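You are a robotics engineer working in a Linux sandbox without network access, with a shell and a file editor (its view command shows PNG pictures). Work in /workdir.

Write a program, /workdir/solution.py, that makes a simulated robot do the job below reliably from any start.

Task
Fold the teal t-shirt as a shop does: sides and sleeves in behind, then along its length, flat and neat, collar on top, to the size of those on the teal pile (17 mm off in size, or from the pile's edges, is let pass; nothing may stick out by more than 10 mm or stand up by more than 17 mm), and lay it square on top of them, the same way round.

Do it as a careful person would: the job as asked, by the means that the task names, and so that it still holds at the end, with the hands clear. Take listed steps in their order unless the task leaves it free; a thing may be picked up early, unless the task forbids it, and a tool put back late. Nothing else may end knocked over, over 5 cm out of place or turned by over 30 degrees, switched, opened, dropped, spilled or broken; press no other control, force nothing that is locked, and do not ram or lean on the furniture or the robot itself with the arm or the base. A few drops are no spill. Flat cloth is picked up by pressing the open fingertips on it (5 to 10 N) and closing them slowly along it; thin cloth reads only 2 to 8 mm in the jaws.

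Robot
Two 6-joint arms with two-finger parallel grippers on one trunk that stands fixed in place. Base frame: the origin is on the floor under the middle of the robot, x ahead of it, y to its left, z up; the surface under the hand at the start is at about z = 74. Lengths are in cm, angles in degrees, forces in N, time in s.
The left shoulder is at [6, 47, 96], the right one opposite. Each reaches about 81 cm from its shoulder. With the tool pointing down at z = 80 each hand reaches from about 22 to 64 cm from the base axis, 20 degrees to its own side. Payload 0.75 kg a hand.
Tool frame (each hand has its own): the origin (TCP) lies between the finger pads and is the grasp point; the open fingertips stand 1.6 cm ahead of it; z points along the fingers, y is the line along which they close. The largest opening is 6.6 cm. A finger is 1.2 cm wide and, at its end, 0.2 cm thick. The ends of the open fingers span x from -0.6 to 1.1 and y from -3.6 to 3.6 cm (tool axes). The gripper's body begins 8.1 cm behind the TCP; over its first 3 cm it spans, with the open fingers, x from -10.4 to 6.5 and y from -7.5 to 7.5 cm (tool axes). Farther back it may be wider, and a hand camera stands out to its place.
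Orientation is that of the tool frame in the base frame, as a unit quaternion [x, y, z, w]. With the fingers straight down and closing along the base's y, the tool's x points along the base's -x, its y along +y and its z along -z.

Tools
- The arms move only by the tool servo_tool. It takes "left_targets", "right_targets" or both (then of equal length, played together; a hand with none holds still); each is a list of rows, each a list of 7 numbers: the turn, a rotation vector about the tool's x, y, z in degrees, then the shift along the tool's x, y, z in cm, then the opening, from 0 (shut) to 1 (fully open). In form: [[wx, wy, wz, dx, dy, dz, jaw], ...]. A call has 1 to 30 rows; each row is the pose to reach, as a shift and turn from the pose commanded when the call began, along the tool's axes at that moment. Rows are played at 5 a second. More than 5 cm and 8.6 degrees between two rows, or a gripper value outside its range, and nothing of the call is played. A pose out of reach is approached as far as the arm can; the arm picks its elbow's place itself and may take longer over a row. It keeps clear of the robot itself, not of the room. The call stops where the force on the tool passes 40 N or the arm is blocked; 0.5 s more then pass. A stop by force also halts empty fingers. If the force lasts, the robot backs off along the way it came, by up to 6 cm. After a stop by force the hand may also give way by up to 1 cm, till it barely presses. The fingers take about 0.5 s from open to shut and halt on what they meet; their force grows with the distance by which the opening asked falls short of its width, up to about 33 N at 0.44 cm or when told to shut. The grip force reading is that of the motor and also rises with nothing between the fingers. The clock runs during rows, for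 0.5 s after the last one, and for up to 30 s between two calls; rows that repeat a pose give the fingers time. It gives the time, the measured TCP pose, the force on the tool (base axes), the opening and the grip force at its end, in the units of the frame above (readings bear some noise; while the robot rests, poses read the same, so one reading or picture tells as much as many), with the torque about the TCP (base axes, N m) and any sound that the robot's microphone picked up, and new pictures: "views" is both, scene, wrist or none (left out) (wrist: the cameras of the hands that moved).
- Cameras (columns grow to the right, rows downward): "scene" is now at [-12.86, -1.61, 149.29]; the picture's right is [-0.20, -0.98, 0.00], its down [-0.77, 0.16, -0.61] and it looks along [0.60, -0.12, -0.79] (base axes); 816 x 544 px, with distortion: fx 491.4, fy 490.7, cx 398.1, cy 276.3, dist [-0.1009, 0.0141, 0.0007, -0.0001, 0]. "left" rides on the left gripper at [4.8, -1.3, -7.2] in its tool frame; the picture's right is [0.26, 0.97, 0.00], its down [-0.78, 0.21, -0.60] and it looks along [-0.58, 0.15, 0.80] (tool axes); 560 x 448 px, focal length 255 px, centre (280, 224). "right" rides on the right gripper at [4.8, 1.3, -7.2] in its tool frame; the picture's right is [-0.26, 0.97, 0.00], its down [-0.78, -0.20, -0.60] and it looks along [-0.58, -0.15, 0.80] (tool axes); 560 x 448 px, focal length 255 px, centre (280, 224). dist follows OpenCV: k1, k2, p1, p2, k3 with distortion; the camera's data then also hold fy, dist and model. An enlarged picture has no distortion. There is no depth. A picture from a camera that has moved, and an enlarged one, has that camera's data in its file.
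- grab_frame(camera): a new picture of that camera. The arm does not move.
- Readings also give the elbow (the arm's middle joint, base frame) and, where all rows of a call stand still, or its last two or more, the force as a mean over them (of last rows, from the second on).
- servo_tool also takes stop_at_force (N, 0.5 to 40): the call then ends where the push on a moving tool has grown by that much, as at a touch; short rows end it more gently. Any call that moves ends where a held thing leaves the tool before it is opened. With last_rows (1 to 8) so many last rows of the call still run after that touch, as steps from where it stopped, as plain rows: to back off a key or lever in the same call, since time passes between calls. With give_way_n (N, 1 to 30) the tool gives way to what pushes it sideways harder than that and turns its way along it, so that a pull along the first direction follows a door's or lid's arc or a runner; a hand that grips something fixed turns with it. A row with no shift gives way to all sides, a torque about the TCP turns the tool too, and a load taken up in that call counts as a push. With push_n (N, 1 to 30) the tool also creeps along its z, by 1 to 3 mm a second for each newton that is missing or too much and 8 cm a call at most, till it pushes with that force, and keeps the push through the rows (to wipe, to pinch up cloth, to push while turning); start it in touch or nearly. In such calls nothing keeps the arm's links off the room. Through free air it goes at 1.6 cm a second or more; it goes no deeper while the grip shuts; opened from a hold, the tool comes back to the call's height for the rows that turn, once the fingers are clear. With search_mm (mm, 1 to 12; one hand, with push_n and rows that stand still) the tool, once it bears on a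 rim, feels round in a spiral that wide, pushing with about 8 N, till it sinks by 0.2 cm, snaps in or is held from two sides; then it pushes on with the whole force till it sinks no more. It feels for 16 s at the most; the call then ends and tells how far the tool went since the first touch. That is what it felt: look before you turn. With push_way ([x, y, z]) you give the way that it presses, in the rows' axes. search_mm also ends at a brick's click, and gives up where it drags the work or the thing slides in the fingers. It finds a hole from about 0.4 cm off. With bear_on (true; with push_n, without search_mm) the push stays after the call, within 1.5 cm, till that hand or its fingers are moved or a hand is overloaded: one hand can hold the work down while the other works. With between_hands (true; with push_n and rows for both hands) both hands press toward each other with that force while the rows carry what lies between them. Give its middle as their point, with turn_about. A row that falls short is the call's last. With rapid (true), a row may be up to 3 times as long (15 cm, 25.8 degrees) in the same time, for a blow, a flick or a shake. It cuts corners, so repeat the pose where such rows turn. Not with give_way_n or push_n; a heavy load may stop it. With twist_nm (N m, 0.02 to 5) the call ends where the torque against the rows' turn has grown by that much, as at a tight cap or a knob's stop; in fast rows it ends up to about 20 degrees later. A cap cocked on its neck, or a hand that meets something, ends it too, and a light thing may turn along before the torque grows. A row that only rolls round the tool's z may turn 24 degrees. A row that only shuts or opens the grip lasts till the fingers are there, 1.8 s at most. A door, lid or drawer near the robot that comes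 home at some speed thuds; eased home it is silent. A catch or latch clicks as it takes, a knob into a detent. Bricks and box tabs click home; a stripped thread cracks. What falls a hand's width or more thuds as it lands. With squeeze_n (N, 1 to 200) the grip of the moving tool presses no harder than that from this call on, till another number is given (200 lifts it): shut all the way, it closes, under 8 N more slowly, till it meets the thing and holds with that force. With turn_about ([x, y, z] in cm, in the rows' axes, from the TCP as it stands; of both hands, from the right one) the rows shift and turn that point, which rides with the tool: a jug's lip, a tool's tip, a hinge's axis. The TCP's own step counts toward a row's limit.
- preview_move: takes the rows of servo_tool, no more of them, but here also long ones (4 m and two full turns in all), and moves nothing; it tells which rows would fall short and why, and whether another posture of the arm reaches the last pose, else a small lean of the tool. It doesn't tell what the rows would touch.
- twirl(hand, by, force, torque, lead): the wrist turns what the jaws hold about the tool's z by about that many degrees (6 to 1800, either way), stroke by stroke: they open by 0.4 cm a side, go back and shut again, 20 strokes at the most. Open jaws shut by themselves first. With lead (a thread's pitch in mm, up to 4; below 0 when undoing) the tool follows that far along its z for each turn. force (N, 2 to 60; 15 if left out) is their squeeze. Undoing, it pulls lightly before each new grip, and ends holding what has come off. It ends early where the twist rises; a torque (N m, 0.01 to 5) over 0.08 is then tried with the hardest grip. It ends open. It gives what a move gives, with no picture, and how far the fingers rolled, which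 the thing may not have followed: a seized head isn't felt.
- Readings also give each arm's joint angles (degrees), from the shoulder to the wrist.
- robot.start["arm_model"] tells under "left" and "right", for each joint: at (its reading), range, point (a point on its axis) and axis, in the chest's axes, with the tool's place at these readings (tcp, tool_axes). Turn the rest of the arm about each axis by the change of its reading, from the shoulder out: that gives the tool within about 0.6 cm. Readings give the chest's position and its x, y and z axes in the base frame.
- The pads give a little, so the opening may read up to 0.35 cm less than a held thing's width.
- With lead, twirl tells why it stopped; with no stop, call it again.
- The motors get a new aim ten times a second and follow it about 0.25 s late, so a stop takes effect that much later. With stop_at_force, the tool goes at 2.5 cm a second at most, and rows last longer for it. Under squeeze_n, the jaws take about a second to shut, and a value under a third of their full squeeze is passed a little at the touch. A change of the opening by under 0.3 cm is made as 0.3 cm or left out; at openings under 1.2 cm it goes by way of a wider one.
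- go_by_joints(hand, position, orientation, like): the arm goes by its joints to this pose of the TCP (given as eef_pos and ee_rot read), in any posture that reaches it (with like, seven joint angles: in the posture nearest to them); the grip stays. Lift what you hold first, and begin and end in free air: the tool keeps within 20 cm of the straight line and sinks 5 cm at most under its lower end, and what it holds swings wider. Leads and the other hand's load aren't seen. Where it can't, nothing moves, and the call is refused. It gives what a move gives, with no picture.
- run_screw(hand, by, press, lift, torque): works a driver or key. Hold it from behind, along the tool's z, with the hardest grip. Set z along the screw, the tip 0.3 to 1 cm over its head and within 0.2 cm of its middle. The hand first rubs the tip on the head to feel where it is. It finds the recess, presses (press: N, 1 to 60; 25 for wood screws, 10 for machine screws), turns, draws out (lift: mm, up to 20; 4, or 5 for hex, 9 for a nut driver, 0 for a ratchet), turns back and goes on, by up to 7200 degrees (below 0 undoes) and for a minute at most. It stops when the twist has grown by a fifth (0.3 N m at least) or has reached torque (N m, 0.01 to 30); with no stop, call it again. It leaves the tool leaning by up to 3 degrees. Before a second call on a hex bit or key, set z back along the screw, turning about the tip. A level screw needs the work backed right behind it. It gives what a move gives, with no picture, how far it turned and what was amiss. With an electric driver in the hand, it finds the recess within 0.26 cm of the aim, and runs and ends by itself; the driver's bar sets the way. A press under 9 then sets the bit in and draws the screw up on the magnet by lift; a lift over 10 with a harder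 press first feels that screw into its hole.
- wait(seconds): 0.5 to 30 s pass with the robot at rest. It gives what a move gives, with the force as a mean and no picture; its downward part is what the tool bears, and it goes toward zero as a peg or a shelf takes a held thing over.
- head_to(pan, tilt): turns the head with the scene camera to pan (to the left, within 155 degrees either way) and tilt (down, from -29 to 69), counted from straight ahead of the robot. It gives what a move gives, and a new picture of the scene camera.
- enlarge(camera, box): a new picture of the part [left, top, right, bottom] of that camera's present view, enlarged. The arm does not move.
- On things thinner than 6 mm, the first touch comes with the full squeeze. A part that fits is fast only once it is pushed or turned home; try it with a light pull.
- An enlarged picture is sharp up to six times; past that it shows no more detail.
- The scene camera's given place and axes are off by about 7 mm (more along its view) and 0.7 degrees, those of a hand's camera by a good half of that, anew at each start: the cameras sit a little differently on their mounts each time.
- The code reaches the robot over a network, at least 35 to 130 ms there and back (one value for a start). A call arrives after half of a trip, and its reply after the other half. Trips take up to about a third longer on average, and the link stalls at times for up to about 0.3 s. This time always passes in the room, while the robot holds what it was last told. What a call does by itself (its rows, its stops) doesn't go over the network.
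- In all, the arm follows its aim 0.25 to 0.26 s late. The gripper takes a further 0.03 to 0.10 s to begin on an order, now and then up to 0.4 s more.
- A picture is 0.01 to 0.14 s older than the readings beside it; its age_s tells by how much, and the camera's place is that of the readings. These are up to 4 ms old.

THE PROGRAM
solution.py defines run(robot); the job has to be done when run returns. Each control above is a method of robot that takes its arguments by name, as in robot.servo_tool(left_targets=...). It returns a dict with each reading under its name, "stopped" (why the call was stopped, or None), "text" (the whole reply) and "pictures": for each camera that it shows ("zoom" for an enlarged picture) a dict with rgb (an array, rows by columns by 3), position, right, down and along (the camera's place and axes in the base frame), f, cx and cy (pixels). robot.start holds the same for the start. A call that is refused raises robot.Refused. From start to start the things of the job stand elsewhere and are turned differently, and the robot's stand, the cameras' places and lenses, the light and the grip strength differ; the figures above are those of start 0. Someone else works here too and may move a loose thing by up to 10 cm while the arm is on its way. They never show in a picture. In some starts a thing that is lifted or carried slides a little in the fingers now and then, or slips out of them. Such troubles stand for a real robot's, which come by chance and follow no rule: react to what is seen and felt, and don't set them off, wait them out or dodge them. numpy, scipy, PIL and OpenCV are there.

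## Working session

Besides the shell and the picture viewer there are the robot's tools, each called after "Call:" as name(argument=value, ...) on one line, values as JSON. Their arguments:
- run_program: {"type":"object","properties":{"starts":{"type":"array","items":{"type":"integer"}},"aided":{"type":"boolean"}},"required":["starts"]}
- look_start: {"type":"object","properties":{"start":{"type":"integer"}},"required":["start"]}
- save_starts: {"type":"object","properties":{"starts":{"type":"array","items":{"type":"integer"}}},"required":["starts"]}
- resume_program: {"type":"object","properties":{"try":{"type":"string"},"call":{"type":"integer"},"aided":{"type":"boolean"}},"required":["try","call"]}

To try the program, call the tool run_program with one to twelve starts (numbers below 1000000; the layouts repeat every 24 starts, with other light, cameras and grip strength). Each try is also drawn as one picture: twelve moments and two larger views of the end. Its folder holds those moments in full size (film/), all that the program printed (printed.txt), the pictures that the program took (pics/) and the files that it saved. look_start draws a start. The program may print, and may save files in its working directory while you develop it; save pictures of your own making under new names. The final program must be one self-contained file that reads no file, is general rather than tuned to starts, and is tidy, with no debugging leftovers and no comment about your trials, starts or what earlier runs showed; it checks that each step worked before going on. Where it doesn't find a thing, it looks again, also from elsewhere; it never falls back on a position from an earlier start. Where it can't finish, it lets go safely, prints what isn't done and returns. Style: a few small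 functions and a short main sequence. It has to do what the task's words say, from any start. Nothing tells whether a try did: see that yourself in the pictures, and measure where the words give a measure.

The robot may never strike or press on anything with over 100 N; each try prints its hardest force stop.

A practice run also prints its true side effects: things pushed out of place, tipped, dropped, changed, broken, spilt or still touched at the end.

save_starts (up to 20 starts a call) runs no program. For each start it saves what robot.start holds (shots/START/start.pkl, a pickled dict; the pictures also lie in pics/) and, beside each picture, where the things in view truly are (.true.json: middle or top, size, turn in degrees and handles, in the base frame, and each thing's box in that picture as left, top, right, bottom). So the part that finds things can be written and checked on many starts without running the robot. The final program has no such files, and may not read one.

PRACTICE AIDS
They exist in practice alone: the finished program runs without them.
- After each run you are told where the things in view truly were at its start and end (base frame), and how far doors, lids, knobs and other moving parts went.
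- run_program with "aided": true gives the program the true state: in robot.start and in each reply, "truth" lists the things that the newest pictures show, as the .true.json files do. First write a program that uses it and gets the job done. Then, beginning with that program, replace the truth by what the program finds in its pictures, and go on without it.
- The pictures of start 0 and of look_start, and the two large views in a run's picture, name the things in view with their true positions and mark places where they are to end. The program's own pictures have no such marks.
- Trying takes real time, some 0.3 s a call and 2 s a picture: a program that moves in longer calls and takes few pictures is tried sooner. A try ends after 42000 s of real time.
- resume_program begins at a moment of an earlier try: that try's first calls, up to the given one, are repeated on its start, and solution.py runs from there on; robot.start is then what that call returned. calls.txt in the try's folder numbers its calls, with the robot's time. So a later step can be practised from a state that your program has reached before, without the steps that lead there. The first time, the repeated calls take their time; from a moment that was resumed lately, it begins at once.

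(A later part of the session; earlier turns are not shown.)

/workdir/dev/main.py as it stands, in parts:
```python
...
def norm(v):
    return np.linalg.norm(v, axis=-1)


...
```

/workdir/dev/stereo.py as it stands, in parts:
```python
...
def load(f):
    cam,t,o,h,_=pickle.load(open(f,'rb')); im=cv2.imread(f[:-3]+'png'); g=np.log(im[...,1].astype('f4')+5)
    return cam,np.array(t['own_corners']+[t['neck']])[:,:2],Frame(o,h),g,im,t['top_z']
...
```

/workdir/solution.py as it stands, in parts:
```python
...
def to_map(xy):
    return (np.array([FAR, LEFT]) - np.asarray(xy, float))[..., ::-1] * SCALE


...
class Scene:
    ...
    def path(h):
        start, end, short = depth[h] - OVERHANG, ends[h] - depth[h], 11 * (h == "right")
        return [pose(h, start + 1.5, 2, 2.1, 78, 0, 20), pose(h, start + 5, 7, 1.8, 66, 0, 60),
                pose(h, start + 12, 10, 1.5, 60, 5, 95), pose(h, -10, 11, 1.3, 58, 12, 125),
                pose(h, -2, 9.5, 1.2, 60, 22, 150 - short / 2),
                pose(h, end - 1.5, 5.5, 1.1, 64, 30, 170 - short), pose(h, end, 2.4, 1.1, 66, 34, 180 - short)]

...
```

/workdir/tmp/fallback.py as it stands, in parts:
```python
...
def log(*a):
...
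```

View /workdir/tmp/a.jpg

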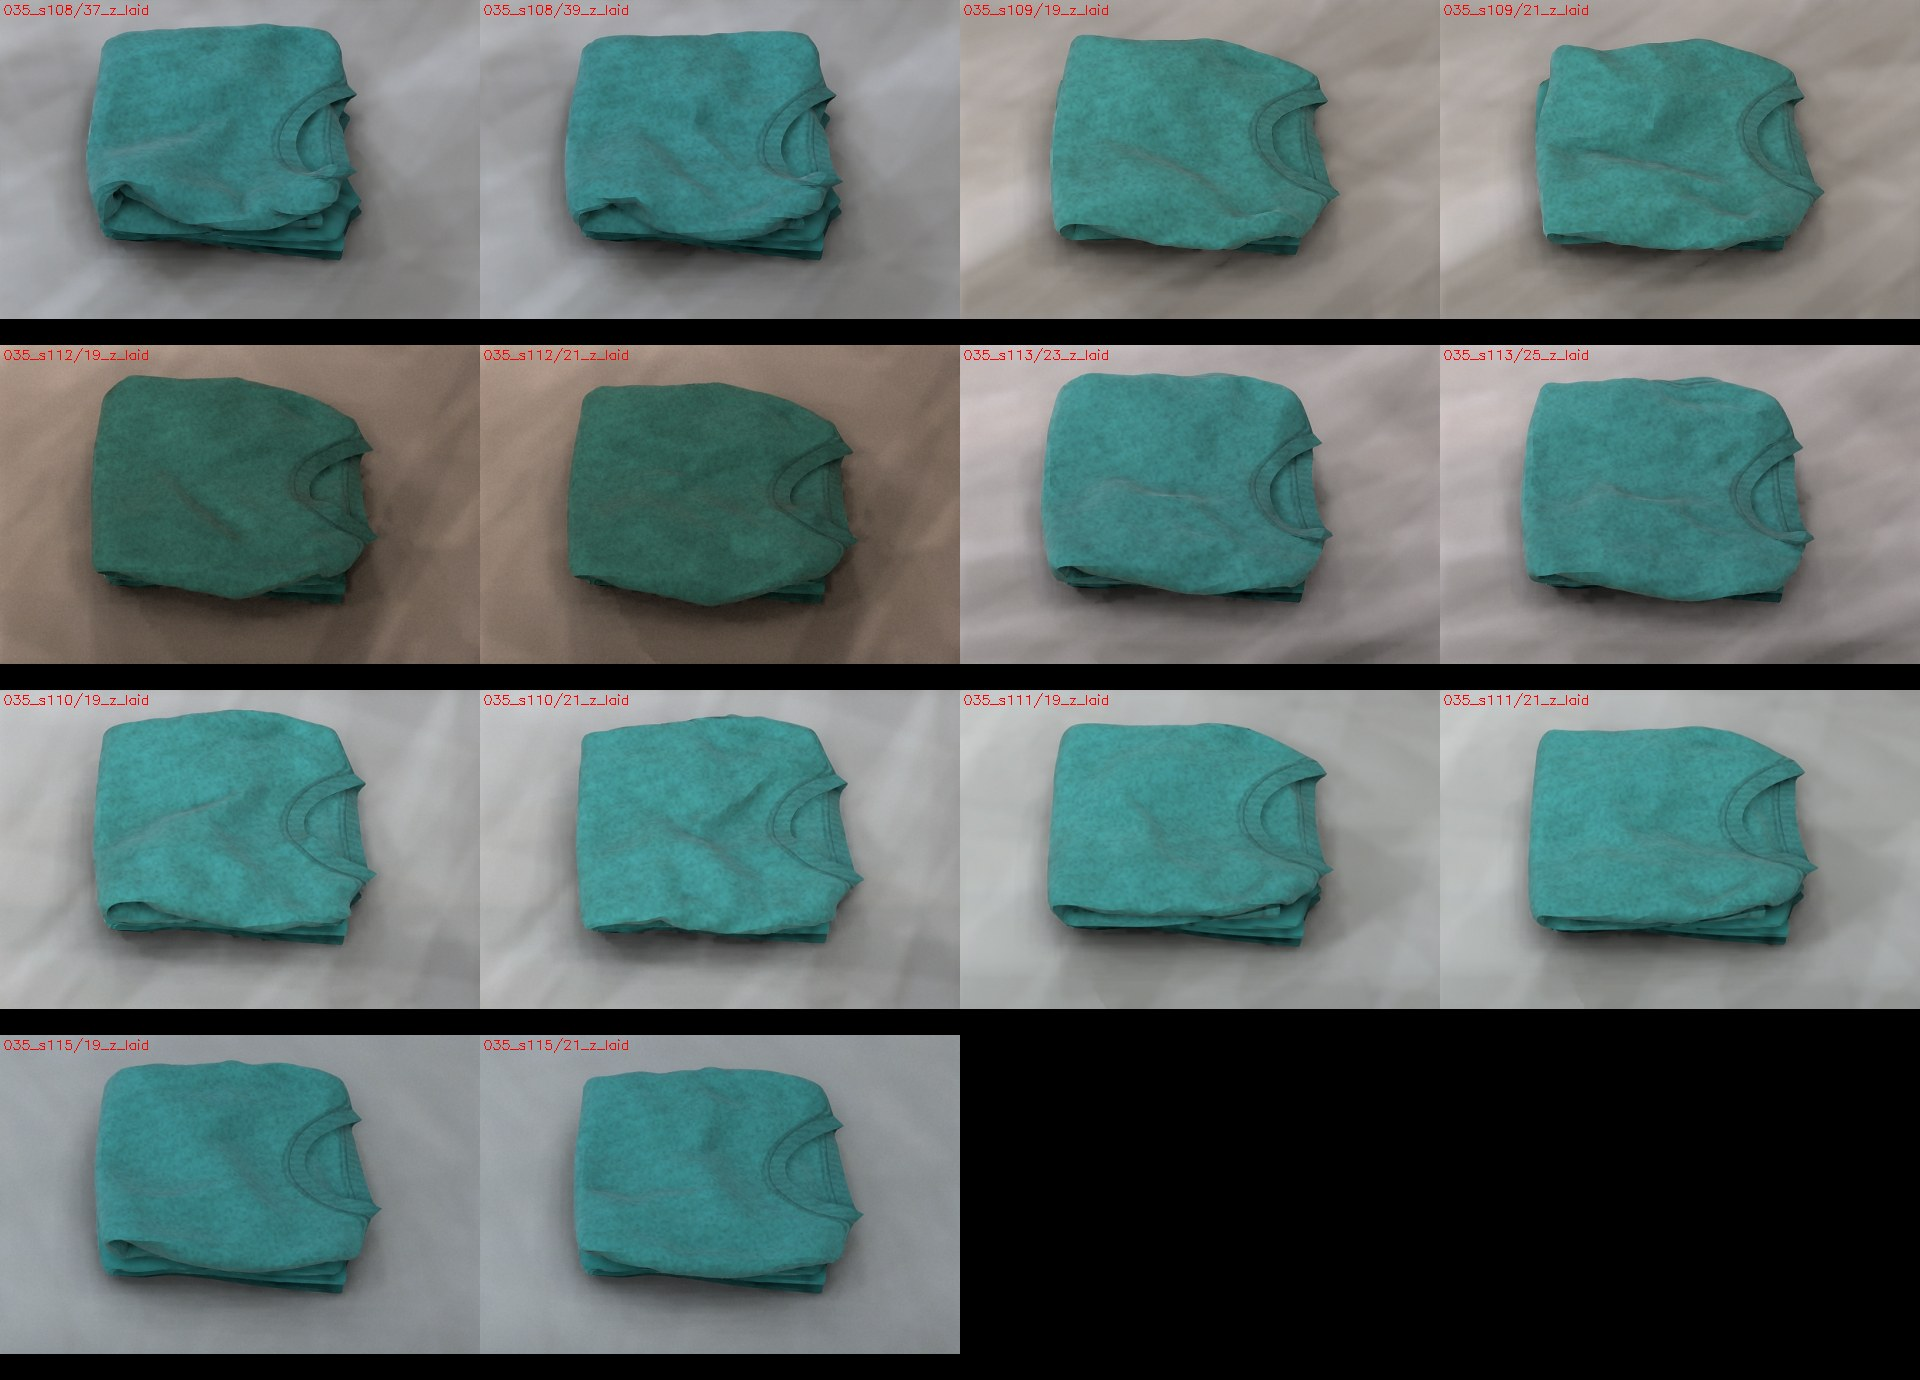

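```bash
cd /workdir && cat > dev/seq.py <<'E'
import sys,glob,pickle,cv2,numpy as np,os,re
os.chdir('/workdir/tmp'); sys.path.insert(0,'/workdir')
from solution import to_map
cols,W=int(sys.argv[1]),int(sys.argv[2]); ims=[]
for spec in sys.argv[3:]:
    d,rng=spec.split(':'); a,b=map(int,rng.split('-')); d='/workdir/runs/'+d.replace('s','_start')
    for k in range(a,b+1):
        f=glob.glob(f'{d}/{k:02d}_*.png')
        if not f or '_z_' in f[0] or '_w_' in f[0]: continue
        o,t,*_=pickle.load(open(f[0][:-3]+'pkl','rb')); im=cv2.imread(f[0]); im=np.clip(im*(150/np.percentile(im[220:700,90:790,1],30)).clip(1,2),0,255).astype('u1')
        if isinstance(t,dict):
            for q,c in zip(np.array(t['own_corners']+[t['neck']])[:,:2],[(0,255,255),(0,140,255),(255,0,255),(255,0,0),(255,255,255)]): cv2.circle(im,np.int32(to_map(q)),8,c,-1)
        im=cv2.resize(im[200:720,80:800],(W,W*52//72),interpolation=cv2.INTER_AREA); cv2.putText(im,d[-3:]+' '+os.path.basename(f[0])[:11],(3,14),0,.45,(0,0,255),1); ims.append(im)
    ims+=[ims[0]*0]*(-len(ims)%cols)
cv2.imwrite('a.jpg',np.vstack([np.hstack(ims[i:i+cols]) for i in range(0,len(ims),cols)]))
E
ls runs/035_start108/*.png | xargs -n1 basename | tr '\n' ' '; python3 dev/seq.py 6 320 035s108:5-28 035s119:5-22
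```

```text
02_start.png 03_make_room.png 04_draw_out.png 05_take_by_tails.png 06_take_by_tails.png 07_spread.png 08_take_by_hem.png 09_draw_out.png 10_spread.png 11_take_by_hem.png 12_draw_out.png 13_spread.png 14_take_by_hem.png 15_draw_out.png 16_spread.png 17_take_by_hem.png 18_draw_out.png 19_spread.png 20_take_by_hem.png 21_draw_out.png 22_spread.png 23_take_by_hem.png 24_draw_out.png 25_spread.png 26_flat_shirt.png 27_flat_shirt.png 28_z_held.png 29_w_left.png 30_fold_sides.png 31_z_strip.png 32_line_up.png 33_z_station.png 34_draw_hem_onto_pile.png 35_fold_collar_over.png 36_z_drawn.png 37_z_laid.png 38_check_result.png 39_z_laid.png 40_w_top.png 41_z_laid.png 42_z_laid.png 43_z_laid.png 44_z_laid.png 45_z_laid.png 46_w_top.png film.png 
```

View /workdir/tmp/a.jpg

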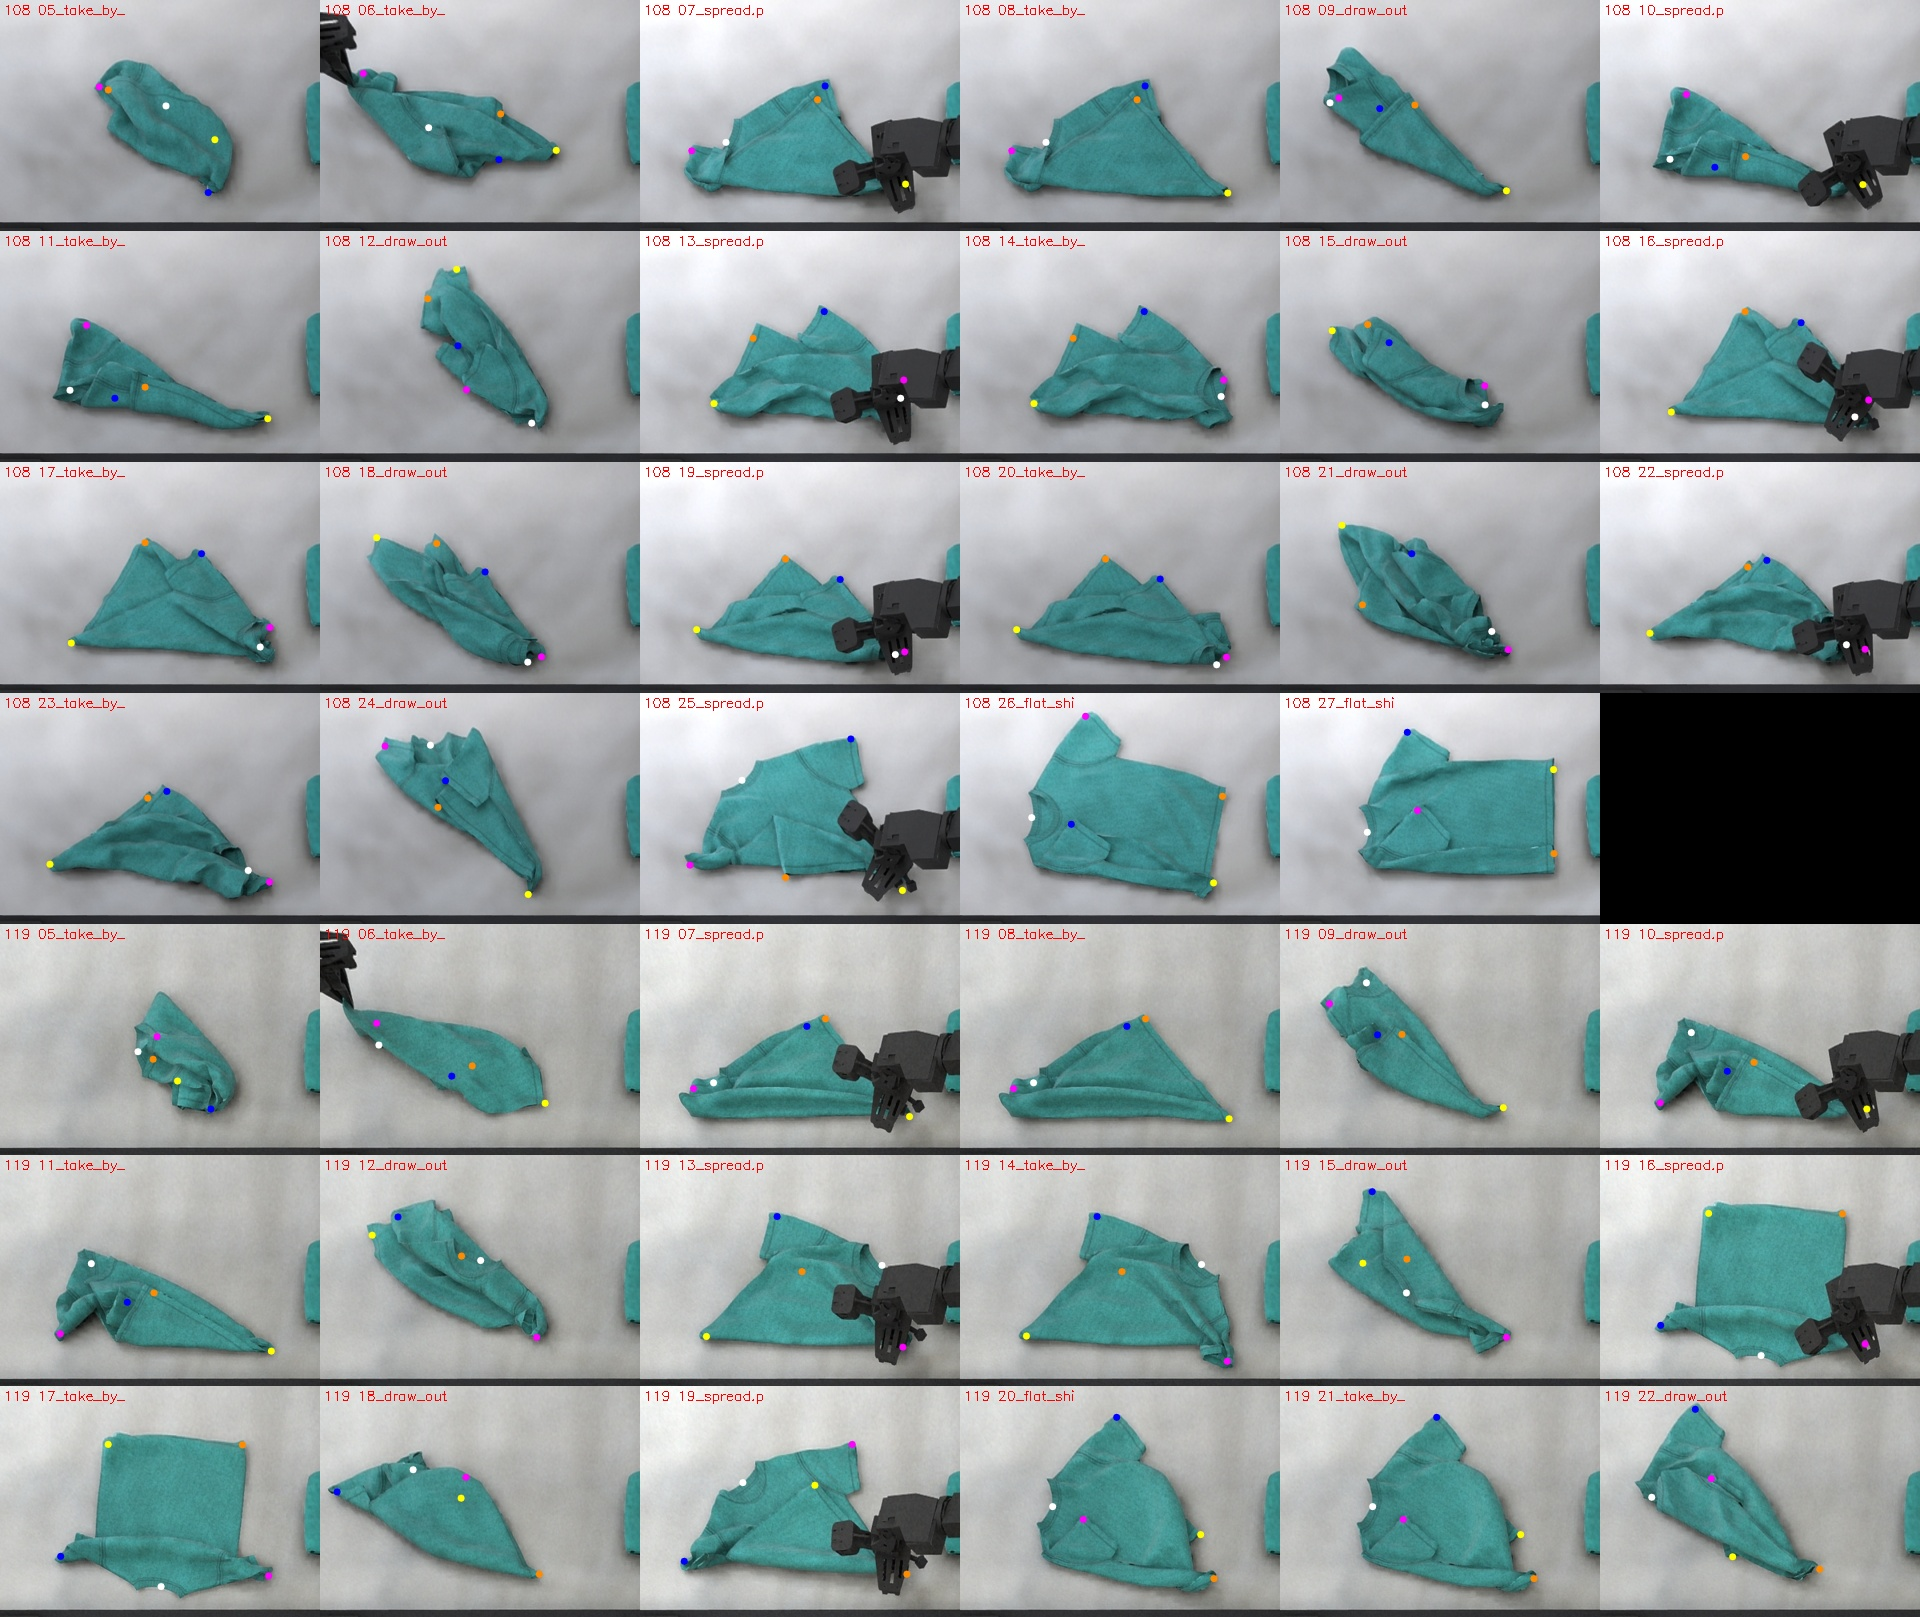

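```bash
cd /workdir && python3 dev/seq.py 6 320 035s114:8-22 035s116:8-26 
```

```text
(no output)
```

View /workdir/tmp/a.jpg

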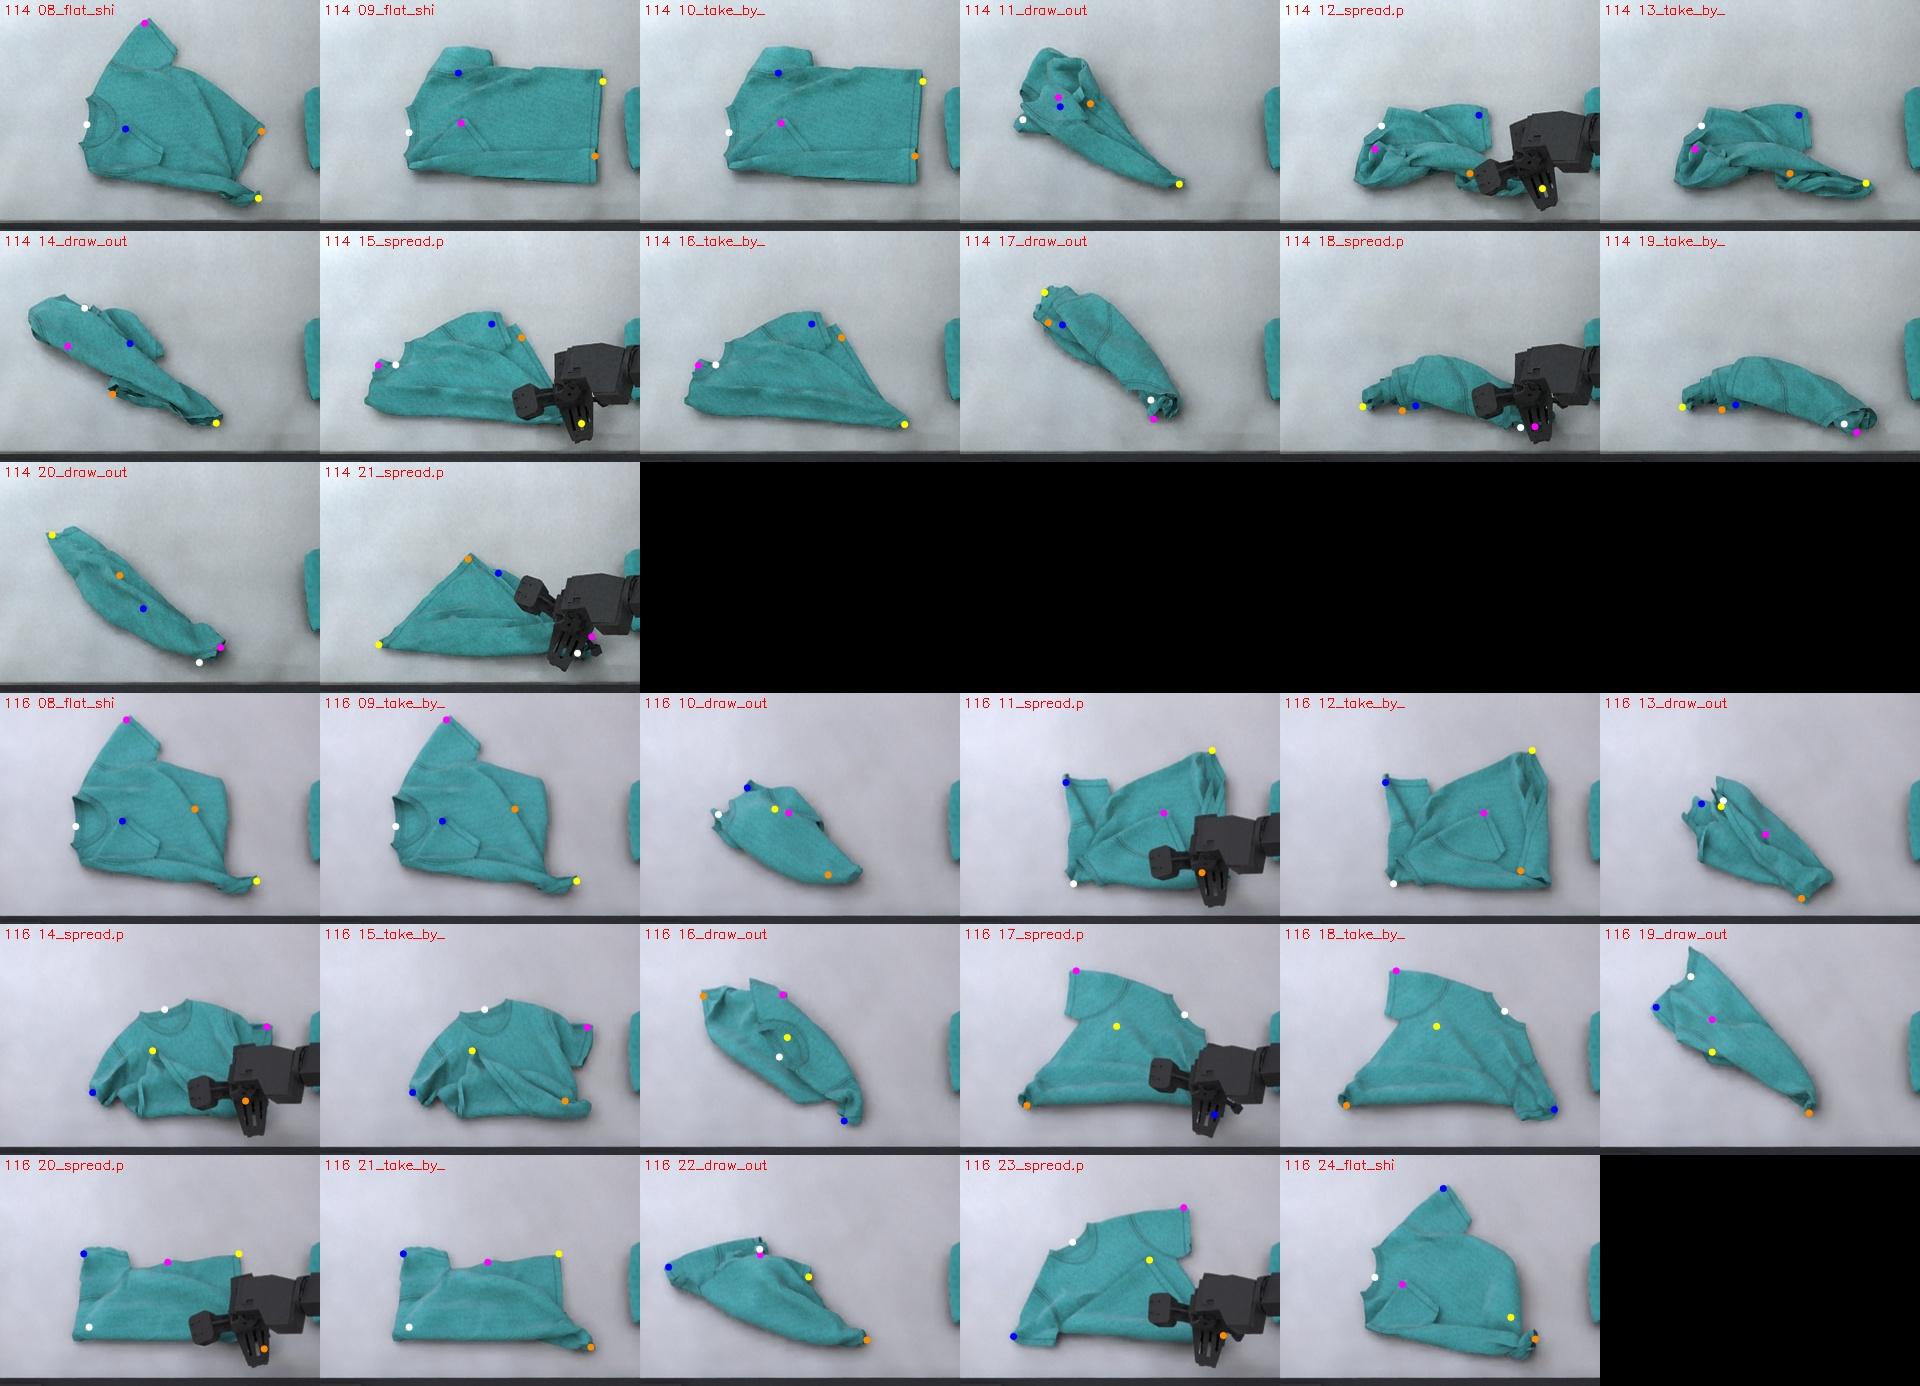

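```bash
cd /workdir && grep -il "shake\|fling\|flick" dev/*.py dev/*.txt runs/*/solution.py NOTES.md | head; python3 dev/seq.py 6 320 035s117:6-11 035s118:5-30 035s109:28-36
```

```text
(no output)
```

View /workdir/tmp/a.jpg

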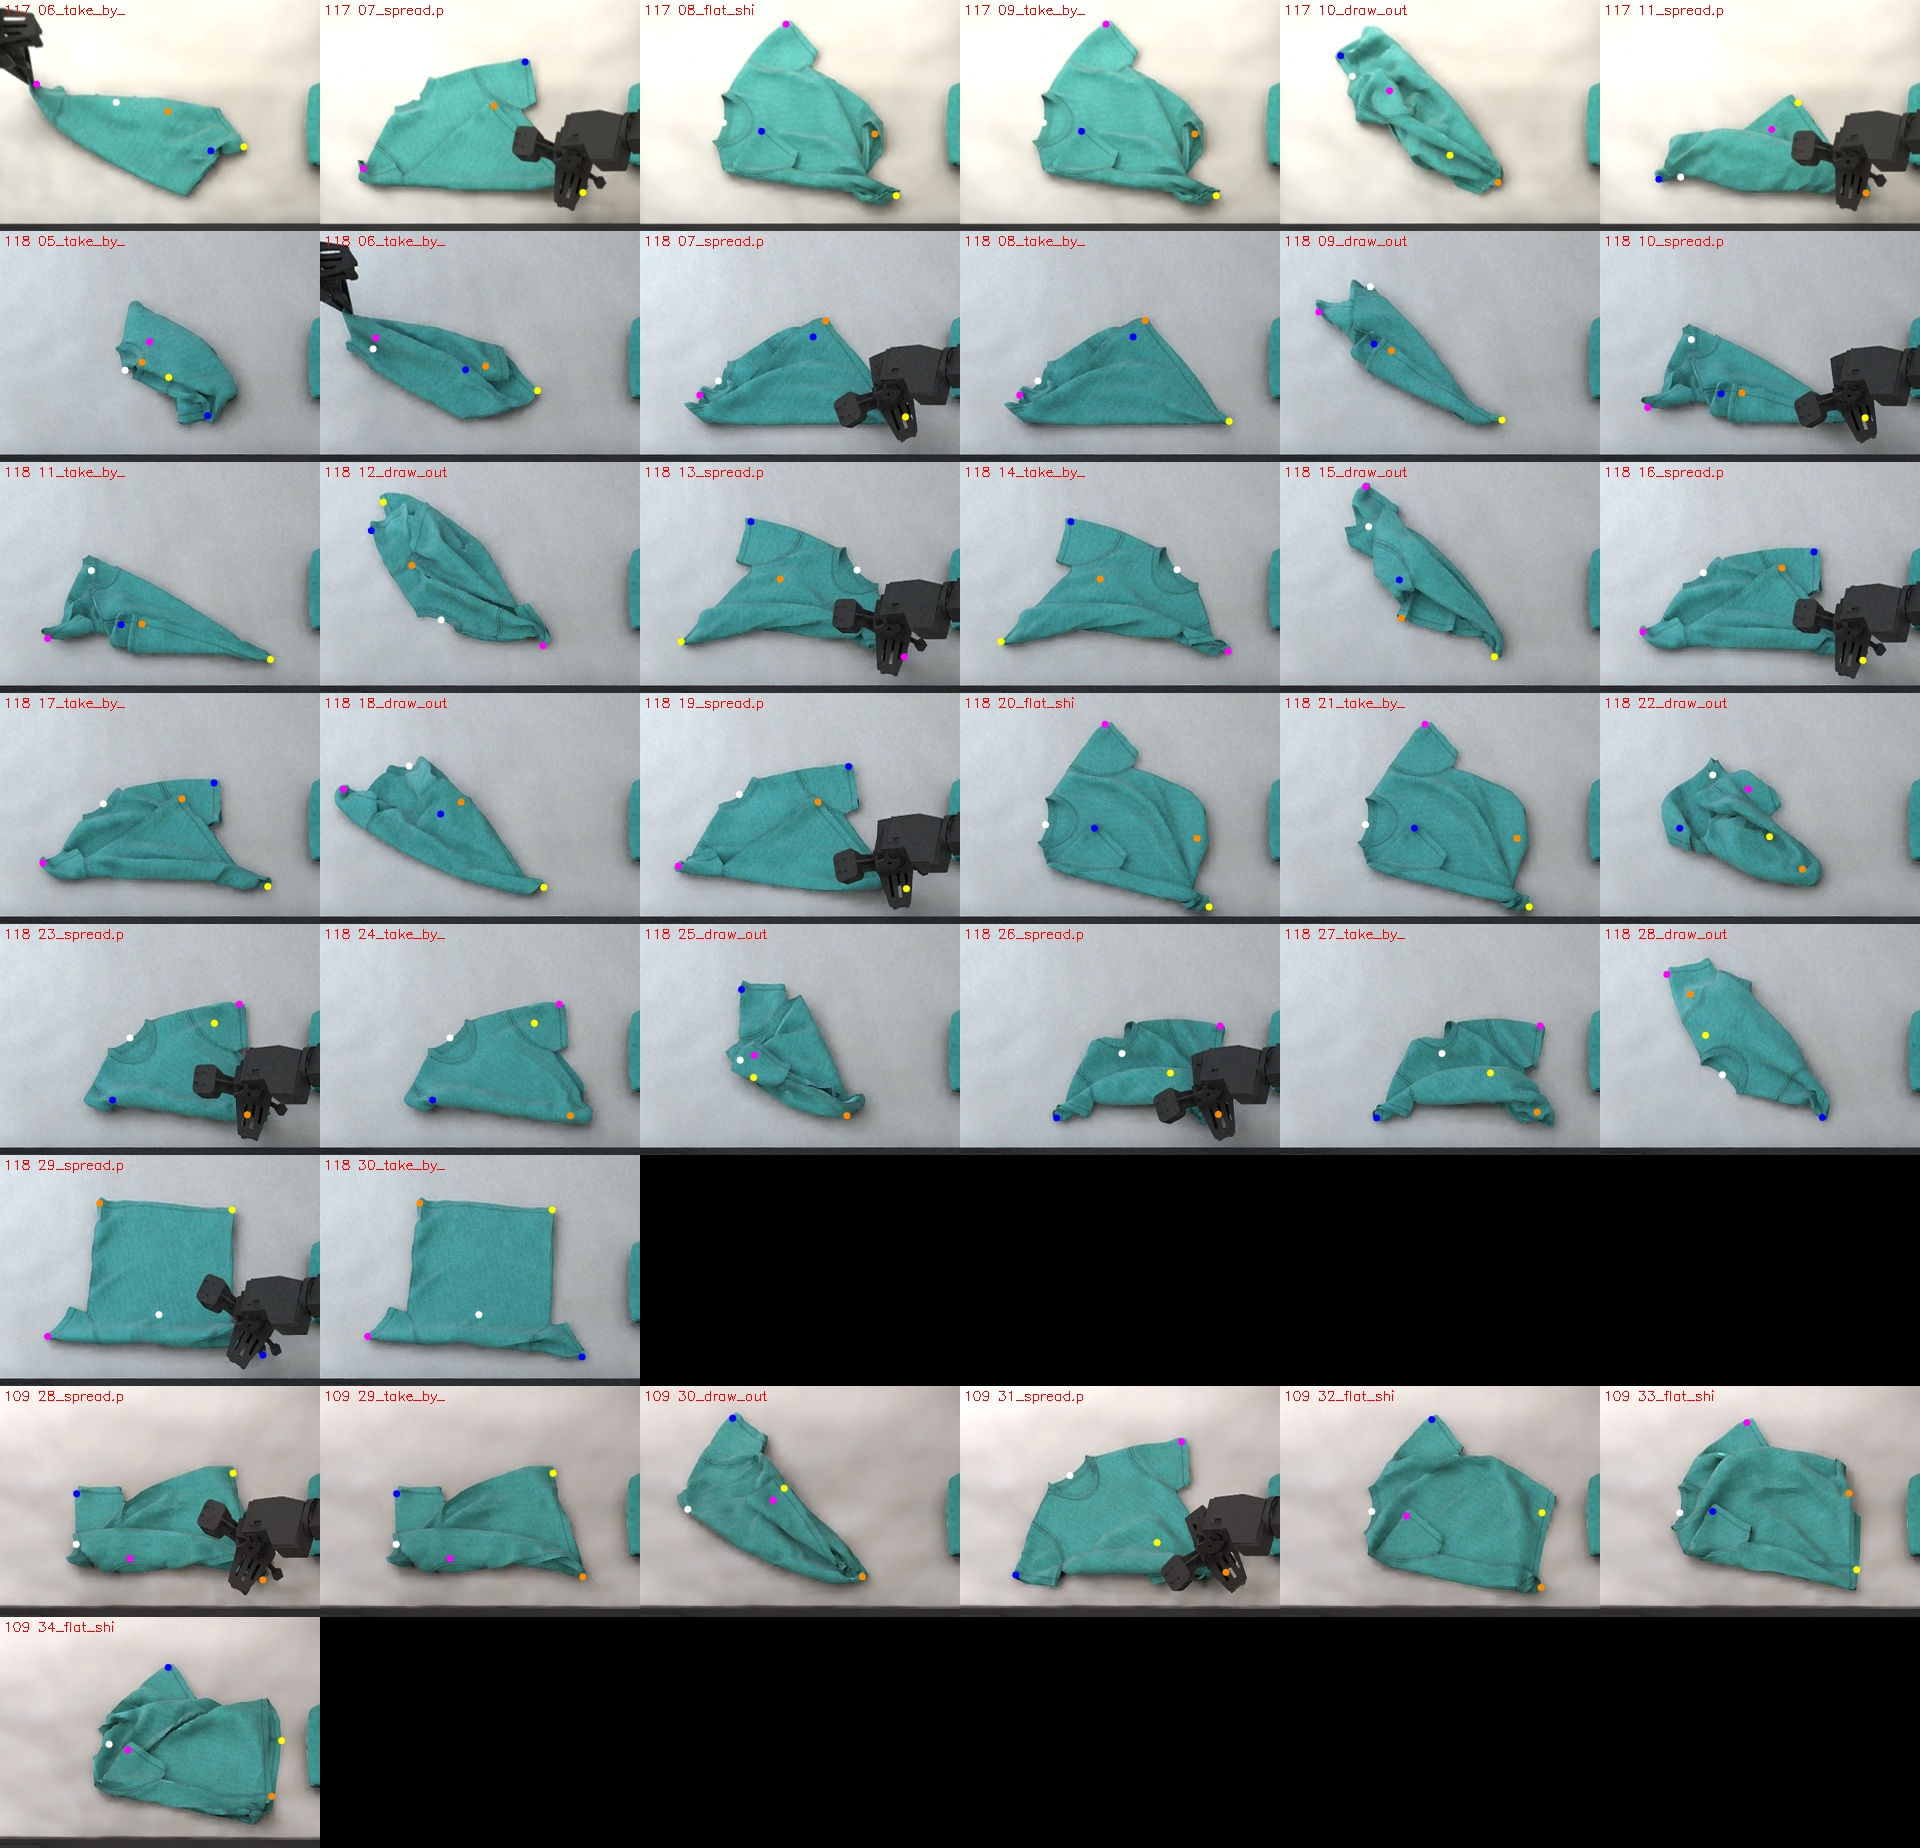

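```bash
cd /workdir && cat > dev/spans.py <<'E'
import sys,re,glob,numpy as np
fl=lambda s:np.array(re.findall(r'-?\d+\.?\d*',s),float)
rows={}
for d in sorted(sum((glob.glob(f'/workdir/runs/{r}_*') for r in sys.argv[1:]),[])):
    L=open(d+'/log.txt').read().split('\n'); last=''
    for i,l in enumerate(L):
        if '] span' in l and L[i+1].count('|')>=2:
            sp,gap=fl(l.split('span')[1])[:2]; P={p.strip()[0]:fl(p.strip()[1:]) for p in L[i+1].split('|')[1:3]}
            u=P['l'][:2]-P['r'][:2]; u/=np.linalg.norm(u); lag=(P['r'][3:5]-P['l'][3:5])@u; F=(P['r'][7:9]-P['l'][7:9])@u/2
            res=[k for k in L[i:] if '] diag' in k or '] flat' in k or 'TROUBLE' in k][:1]
            if not res: continue
            b=res[0].split(']',1)[1]; v=fl(b); h=P['r'][2]
            if 'diag' in b: rows.setdefault('diag',[]).append((sp,f'{d[-3:]} span {sp:.1f} lag {lag:.1f} F {F:.0f} share {v[3]:.2f} head {v[2]:.0f}'))
            elif 'flat' in b and len(v)>9 and h>41.5: rows.setdefault('turn '+last,[]).append((sp,f'{d[-3:]} span {sp:.1f} gap {gap:.1f} lag {lag:.1f} F {F:.0f} low {v[3]-v[2]:.0f} {v[6]:.2f} corner {v[8]:.1f} {v[9]:.1f}'))
        if '] diag' in l: last='diag'
        if '] flat' in l: last='flat'
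for k,v in rows.items():
    print(k); v=[s for _,s in sorted(v)]
    for i in range(0,len(v),2): print('  ',' || '.join(v[i:i+2]))
E
python3 dev/spans.py 031 034 035
```

```text
diag
   116 span 33.3 lag -0.1 F -6 share 0.76 head 48 || 116 span 33.8 lag -0.2 F -6 share 0.59 head 36
   113 span 34.0 lag 0.0 F -4 share 0.44 head 20 || 118 span 36.0 lag 0.4 F -4 share 0.98 head 39
   118 span 36.0 lag 0.6 F -3 share 0.71 head 26 || 113 span 36.2 lag -0.2 F -4 share 0.76 head 34
   113 span 36.5 lag -0.2 F -4 share 0.48 head 50 || 117 span 37.2 lag -0.3 F -4 share 0.60 head 37
   114 span 37.8 lag -0.1 F -4 share 0.50 head 36 || t99 span 38.3 lag 0.2 F -4 share 0.68 head 23
   117 span 38.4 lag 0.1 F -5 share 0.35 head 47 || 108 span 38.7 lag 0.2 F -4 share 0.41 head 52
   119 span 39.1 lag 0.1 F -4 share 0.62 head 56 || 112 span 39.3 lag 0.6 F -2 share 0.91 head 30
   108 span 39.8 lag 0.1 F -3 share 0.37 head 63 || 119 span 40.1 lag 0.2 F 0 share 0.45 head 47
   113 span 40.8 lag 0.1 F -1 share 0.65 head 35 || 114 span 41.2 lag -0.2 F -4 share 0.74 head 34
   119 span 41.3 lag -0.3 F -4 share 0.77 head 36 || 112 span 41.6 lag 0.4 F -4 share 0.96 head 31
   109 span 41.7 lag 0.3 F -2 share 0.77 head 44 || t97 span 41.8 lag -0.2 F -3 share 0.89 head 37
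   112 span 42.3 lag 0.8 F 0 share 0.54 head 43 || 112 span 42.4 lag 0.5 F -4 share 0.56 head 15
   101 span 42.8 lag 0.9 F 0 share 0.79 head 27 || 116 span 42.9 lag 0.0 F -2 share 0.61 head 34
   108 span 43.0 lag -0.1 F -4 share 0.46 head 51 || 117 span 43.1 lag 0.3 F -4 share 0.80 head 52
   119 span 43.2 lag 0.2 F -3 share 0.76 head 33 || t96 span 43.3 lag 0.2 F 0 share 0.57 head 49
   119 span 43.3 lag -0.1 F -3 share 0.40 head 55 || t96 span 43.4 lag 0.0 F -2 share 0.68 head 27
   119 span 43.5 lag 0.1 F -2 share 0.73 head 19 || 116 span 43.5 lag -0.2 F -3 share 0.29 head 21
   t92 span 43.6 lag 0.1 F -2 share 0.67 head 54 || 113 span 43.7 lag 0.4 F 0 share 1.00 head 40
   118 span 43.9 lag 0.1 F -2 share 0.74 head 51 || 117 span 44.0 lag 0.1 F -4 share 0.27 head 58
   113 span 44.4 lag 0.5 F 0 share 0.74 head 26 || 109 span 44.4 lag 0.7 F 0 share 0.26 head 20
   109 span 44.5 lag 0.1 F -2 share 0.98 head 37 || 108 span 44.5 lag -0.2 F -1 share 0.50 head 51
   114 span 44.6 lag 0.3 F -2 share 0.51 head 55 || 102 span 44.6 lag 0.3 F -2 share 0.99 head 37
   119 span 44.7 lag -0.2 F -4 share 0.22 head 21 || 101 span 44.8 lag 0.3 F -2 share 0.37 head 64
   116 span 45.0 lag 0.4 F -3 share 0.96 head 37 || t95 span 45.2 lag 0.2 F -2 share 0.59 head 44
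   108 span 45.2 lag 0.4 F -1 share 0.99 head 42 || t98 span 45.3 lag 0.3 F -0 share 0.96 head 42
   t95 span 45.3 lag 0.4 F -2 share 0.79 head 53 || t92 span 45.3 lag -0.1 F -3 share 0.98 head 42
   t94 span 45.4 lag -0.2 F -2 share 1.00 head 42 || 106 span 45.5 lag -0.1 F -4 share 0.85 head 38
   108 span 45.7 lag -0.2 F -3 share 0.13 head 27 || t99 span 46.0 lag 0.5 F -0 share 0.99 head 49
   118 span 46.1 lag 0.9 F -2 share 0.73 head 21 || t99 span 46.1 lag 0.6 F -2 share 0.74 head 25
   t84 span 46.2 lag -0.1 F -0 share 1.00 head 38 || 118 span 46.2 lag 0.8 F -2 share 1.00 head 38
   115 span 46.2 lag 0.0 F -3 share 0.96 head 42 || 119 span 46.2 lag 0.1 F -3 share 0.68 head 52
   t89 span 46.3 lag 0.1 F -2 share 1.00 head 41 || t96 span 46.5 lag 0.4 F -2 share 0.32 head 26
   114 span 46.7 lag 0.0 F -2 share 0.72 head 46 || t98 span 46.7 lag 0.2 F -3 share 0.79 head 30
   t96 span 46.8 lag 0.2 F -3 share 0.77 head 44 || 118 span 46.8 lag 0.8 F -3 share 0.99 head 34
   118 span 46.8 lag -0.1 F -2 share 0.20 head 23 || 101 span 46.8 lag 0.3 F -2 share 0.44 head 28
   t87 span 46.8 lag -0.3 F -2 share 0.99 head 38 || 108 span 46.9 lag 0.3 F -0 share 0.83 head 51
   t97 span 47.1 lag 0.1 F -2 share 0.99 head 39 || 109 span 47.1 lag 0.3 F -3 share 0.99 head 36
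   t96 span 47.1 lag 0.3 F -0 share 0.61 head 39 || t91 span 47.3 lag 0.0 F -3 share 0.98 head 38
   101 span 47.3 lag 0.6 F -2 share 0.76 head 24 || 118 span 47.3 lag 0.6 F -2 share 0.24 head 33
   101 span 47.4 lag 0.0 F -4 share 0.22 head 36 || t90 span 47.4 lag 0.1 F -2 share 0.99 head 37
   101 span 47.5 lag 0.7 F -2 share 0.77 head 27 || t88 span 47.6 lag 0.2 F 0 share 0.99 head 38
   106 span 47.6 lag 0.0 F -3 share 0.99 head 42 || 111 span 47.7 lag 0.1 F -2 share 1.00 head 37
   105 span 47.7 lag 0.3 F -1 share 1.00 head 41 || 112 span 47.8 lag 0.6 F 1 share 0.98 head 40
   106 span 47.8 lag -0.3 F -3 share 0.91 head 43 || 119 span 47.8 lag 0.2 F -2 share 0.99 head 38
   t97 span 47.9 lag 0.2 F -0 share 1.00 head 36 || 104 span 47.9 lag -0.1 F -3 share 0.99 head 39
   t99 span 48.0 lag 0.2 F -2 share 0.24 head 22 || 110 span 48.0 lag 0.1 F -3 share 0.99 head 34
   t85 span 48.2 lag 0.0 F -2 share 1.00 head 39 || 100 span 48.3 lag 0.2 F 0 share 0.99 head 41
   118 span 48.4 lag 0.6 F -3 share 0.99 head 36 || t99 span 48.5 lag 0.4 F -2 share 0.40 head 56
   107 span 48.5 lag 0.2 F -2 share 1.00 head 40 || 117 span 48.6 lag 0.6 F -2 share 1.00 head 39
   114 span 49.1 lag 0.3 F -1 share 1.00 head 38 || t87 span 49.3 lag 0.2 F -2 share 0.99 head 35
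   t86 span 49.5 lag 0.3 F 1 share 0.99 head 36 || 103 span 49.9 lag 0.1 F -2 share 1.00 head 40
   116 span 49.9 lag 0.3 F -2 share 0.98 head 40 || t93 span 50.0 lag 0.0 F -1 share 0.99 head 38
turn diag
   106 span 35.0 gap 33.9 lag -0.0 F -4 low 19 0.50 corner -13.5 10.5 || 113 span 35.0 gap 30.8 lag 0.3 F -1 low -11 1.00 corner -5.3 0.9
   118 span 35.0 gap 33.8 lag 0.5 F -2 low 17 0.50 corner -5.2 8.6 || t87 span 35.0 gap 33.3 lag 0.0 F -3 low -23 0.95 corner -11.3 1.4
   t87 span 35.0 gap 33.9 lag 0.1 F -4 low 5 0.60 corner -6.1 11.4 || t94 span 35.0 gap 34.0 lag 0.3 F -1 low -17 1.00 corner -6.4 0.3
   t97 span 35.0 gap 32.3 lag 0.6 F -3 low -20 1.00 corner -6.9 0.3 || t98 span 35.0 gap 30.5 lag 1.4 F -2 low -16 0.95 corner -11.9 4.6
   t98 span 35.0 gap 33.8 lag -0.0 F -4 low -20 1.00 corner -10.0 1.6 || t99 span 35.0 gap 33.9 lag 0.0 F -4 low -4 1.00 corner -1.9 0.4
   t96 span 35.0 gap 34.0 lag 0.0 F -4 low 9 0.50 corner -6.8 23.3 || 111 span 35.0 gap 34.0 lag 0.2 F -3 low -20 1.00 corner -10.2 1.4
   114 span 35.3 gap 34.3 lag -0.1 F -2 low -27 1.00 corner -11.5 2.6 || t97 span 35.3 gap 34.3 lag 0.5 F -3 low -21 0.95 corner -10.1 -0.1
   109 span 35.5 gap 34.5 lag 0.0 F -2 low -14 1.00 corner -4.3 0.3 || 109 span 35.5 gap 34.5 lag -0.4 F -3 low -15 0.90 corner -5.9 1.1
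   104 span 35.6 gap 34.6 lag 0.0 F -4 low 0 0.97 corner -2.1 0.8 || t84 span 35.7 gap 34.7 lag -0.2 F -2 low -0 0.97 corner -1.9 0.4
   t95 span 35.7 gap 34.7 lag 0.3 F -3 low 46 0.50 corner -13.6 18.1 || 116 span 35.7 gap 34.7 lag 0.0 F -4 low 21 0.50 corner -7.9 10.6
   110 span 35.7 gap 34.7 lag 0.0 F -4 low -2 1.00 corner -1.8 -0.3 || t90 span 35.9 gap 34.9 lag -0.0 F -2 low -29 1.00 corner -9.7 1.4
   106 span 35.9 gap 34.9 lag 0.1 F -3 low -13 0.97 corner -8.0 4.0 || t88 span 36.1 gap 35.1 lag 0.2 F -4 low -13 1.00 corner -7.2 0.7
   119 span 36.2 gap 35.2 lag 0.3 F -3 low -39 0.70 corner -13.3 7.8 || 116 span 36.2 gap 35.2 lag 0.2 F -4 low 7 0.72 corner -3.9 9.6
   t91 span 36.2 gap 35.2 lag 0.3 F -3 low -1 1.00 corner -1.8 -0.5 || t97 span 36.3 gap 35.3 lag 0.3 F -2 low -11 1.00 corner -7.3 0.8
   112 span 36.4 gap 35.4 lag 0.2 F -2 low -21 1.00 corner -9.2 1.3 || 115 span 36.4 gap 35.4 lag 0.2 F -3 low -10 1.00 corner -5.2 -0.6
   t85 span 36.5 gap 35.5 lag -0.0 F -4 low -17 1.00 corner -8.1 0.8 || t93 span 36.6 gap 35.6 lag 0.2 F -4 low -22 0.97 corner -11.7 1.6
   106 span 36.7 gap 35.7 lag 0.0 F -4 low -15 1.00 corner -6.3 0.3 || 117 span 36.7 gap 35.7 lag 0.0 F -4 low 10 0.55 corner -9.8 7.4
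   107 span 36.7 gap 35.7 lag 0.3 F -2 low -16 0.97 corner -8.6 0.9 || t86 span 36.8 gap 35.8 lag 0.2 F -3 low -19 1.00 corner -8.6 0.3
   105 span 37.2 gap 36.2 lag 0.1 F -3 low -12 1.00 corner -6.8 0.4 || t92 span 37.2 gap 36.2 lag 0.0 F -3 low -12 1.00 corner -4.8 -0.3
   t89 span 37.5 gap 36.5 lag 0.4 F -2 low 0 1.00 corner -1.0 0.9 || 102 span 37.5 gap 36.5 lag 0.9 F -3 low -4 1.00 corner -1.8 0.1
   100 span 37.7 gap 36.7 lag -0.1 F -4 low -4 1.00 corner -3.1 -0.3 || 103 span 37.7 gap 36.7 lag -0.0 F -3 low -13 1.00 corner -6.4 -0.1
   108 span 37.9 gap 36.9 lag 0.2 F -3 low -10 1.00 corner -5.3 -0.8
turn flat
   109 span 34.9 gap 29.9 lag 0.7 F 0 low 28 0.90 corner 4.9 8.2 || 106 span 35.0 gap 32.7 lag -0.6 F -3 low -13 0.97 corner -4.5 -0.4
   t89 span 35.0 gap 33.9 lag 0.2 F -0 low -3 1.00 corner -0.8 3.8 || t92 span 35.0 gap 31.8 lag 0.7 F -1 low 16 1.00 corner 3.9 8.3
   t92 span 35.6 gap 34.6 lag 0.1 F 0 low 31 0.95 corner 4.2 6.7 || t94 span 35.8 gap 34.8 lag 0.3 F -1 low -32 0.70 corner -6.7 2.5
   t92 span 36.2 gap 35.2 lag 0.4 F -1 low -1 0.97 corner -3.7 2.0 || 109 span 36.3 gap 35.3 lag -0.1 F -4 low -4 0.72 corner -1.1 6.7
   113 span 36.6 gap 35.6 lag 0.4 F -2 low 3 1.00 corner -0.6 1.1 || t97 span 37.1 gap 36.1 lag 0.5 F -3 low 4 1.00 corner -2.1 1.9
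   106 span 37.1 gap 36.1 lag 0.0 F -4 low -7 1.00 corner -3.8 -0.1 || t92 span 37.7 gap 36.7 lag 0.4 F -1 low -5 1.00 corner -3.2 -0.6
```

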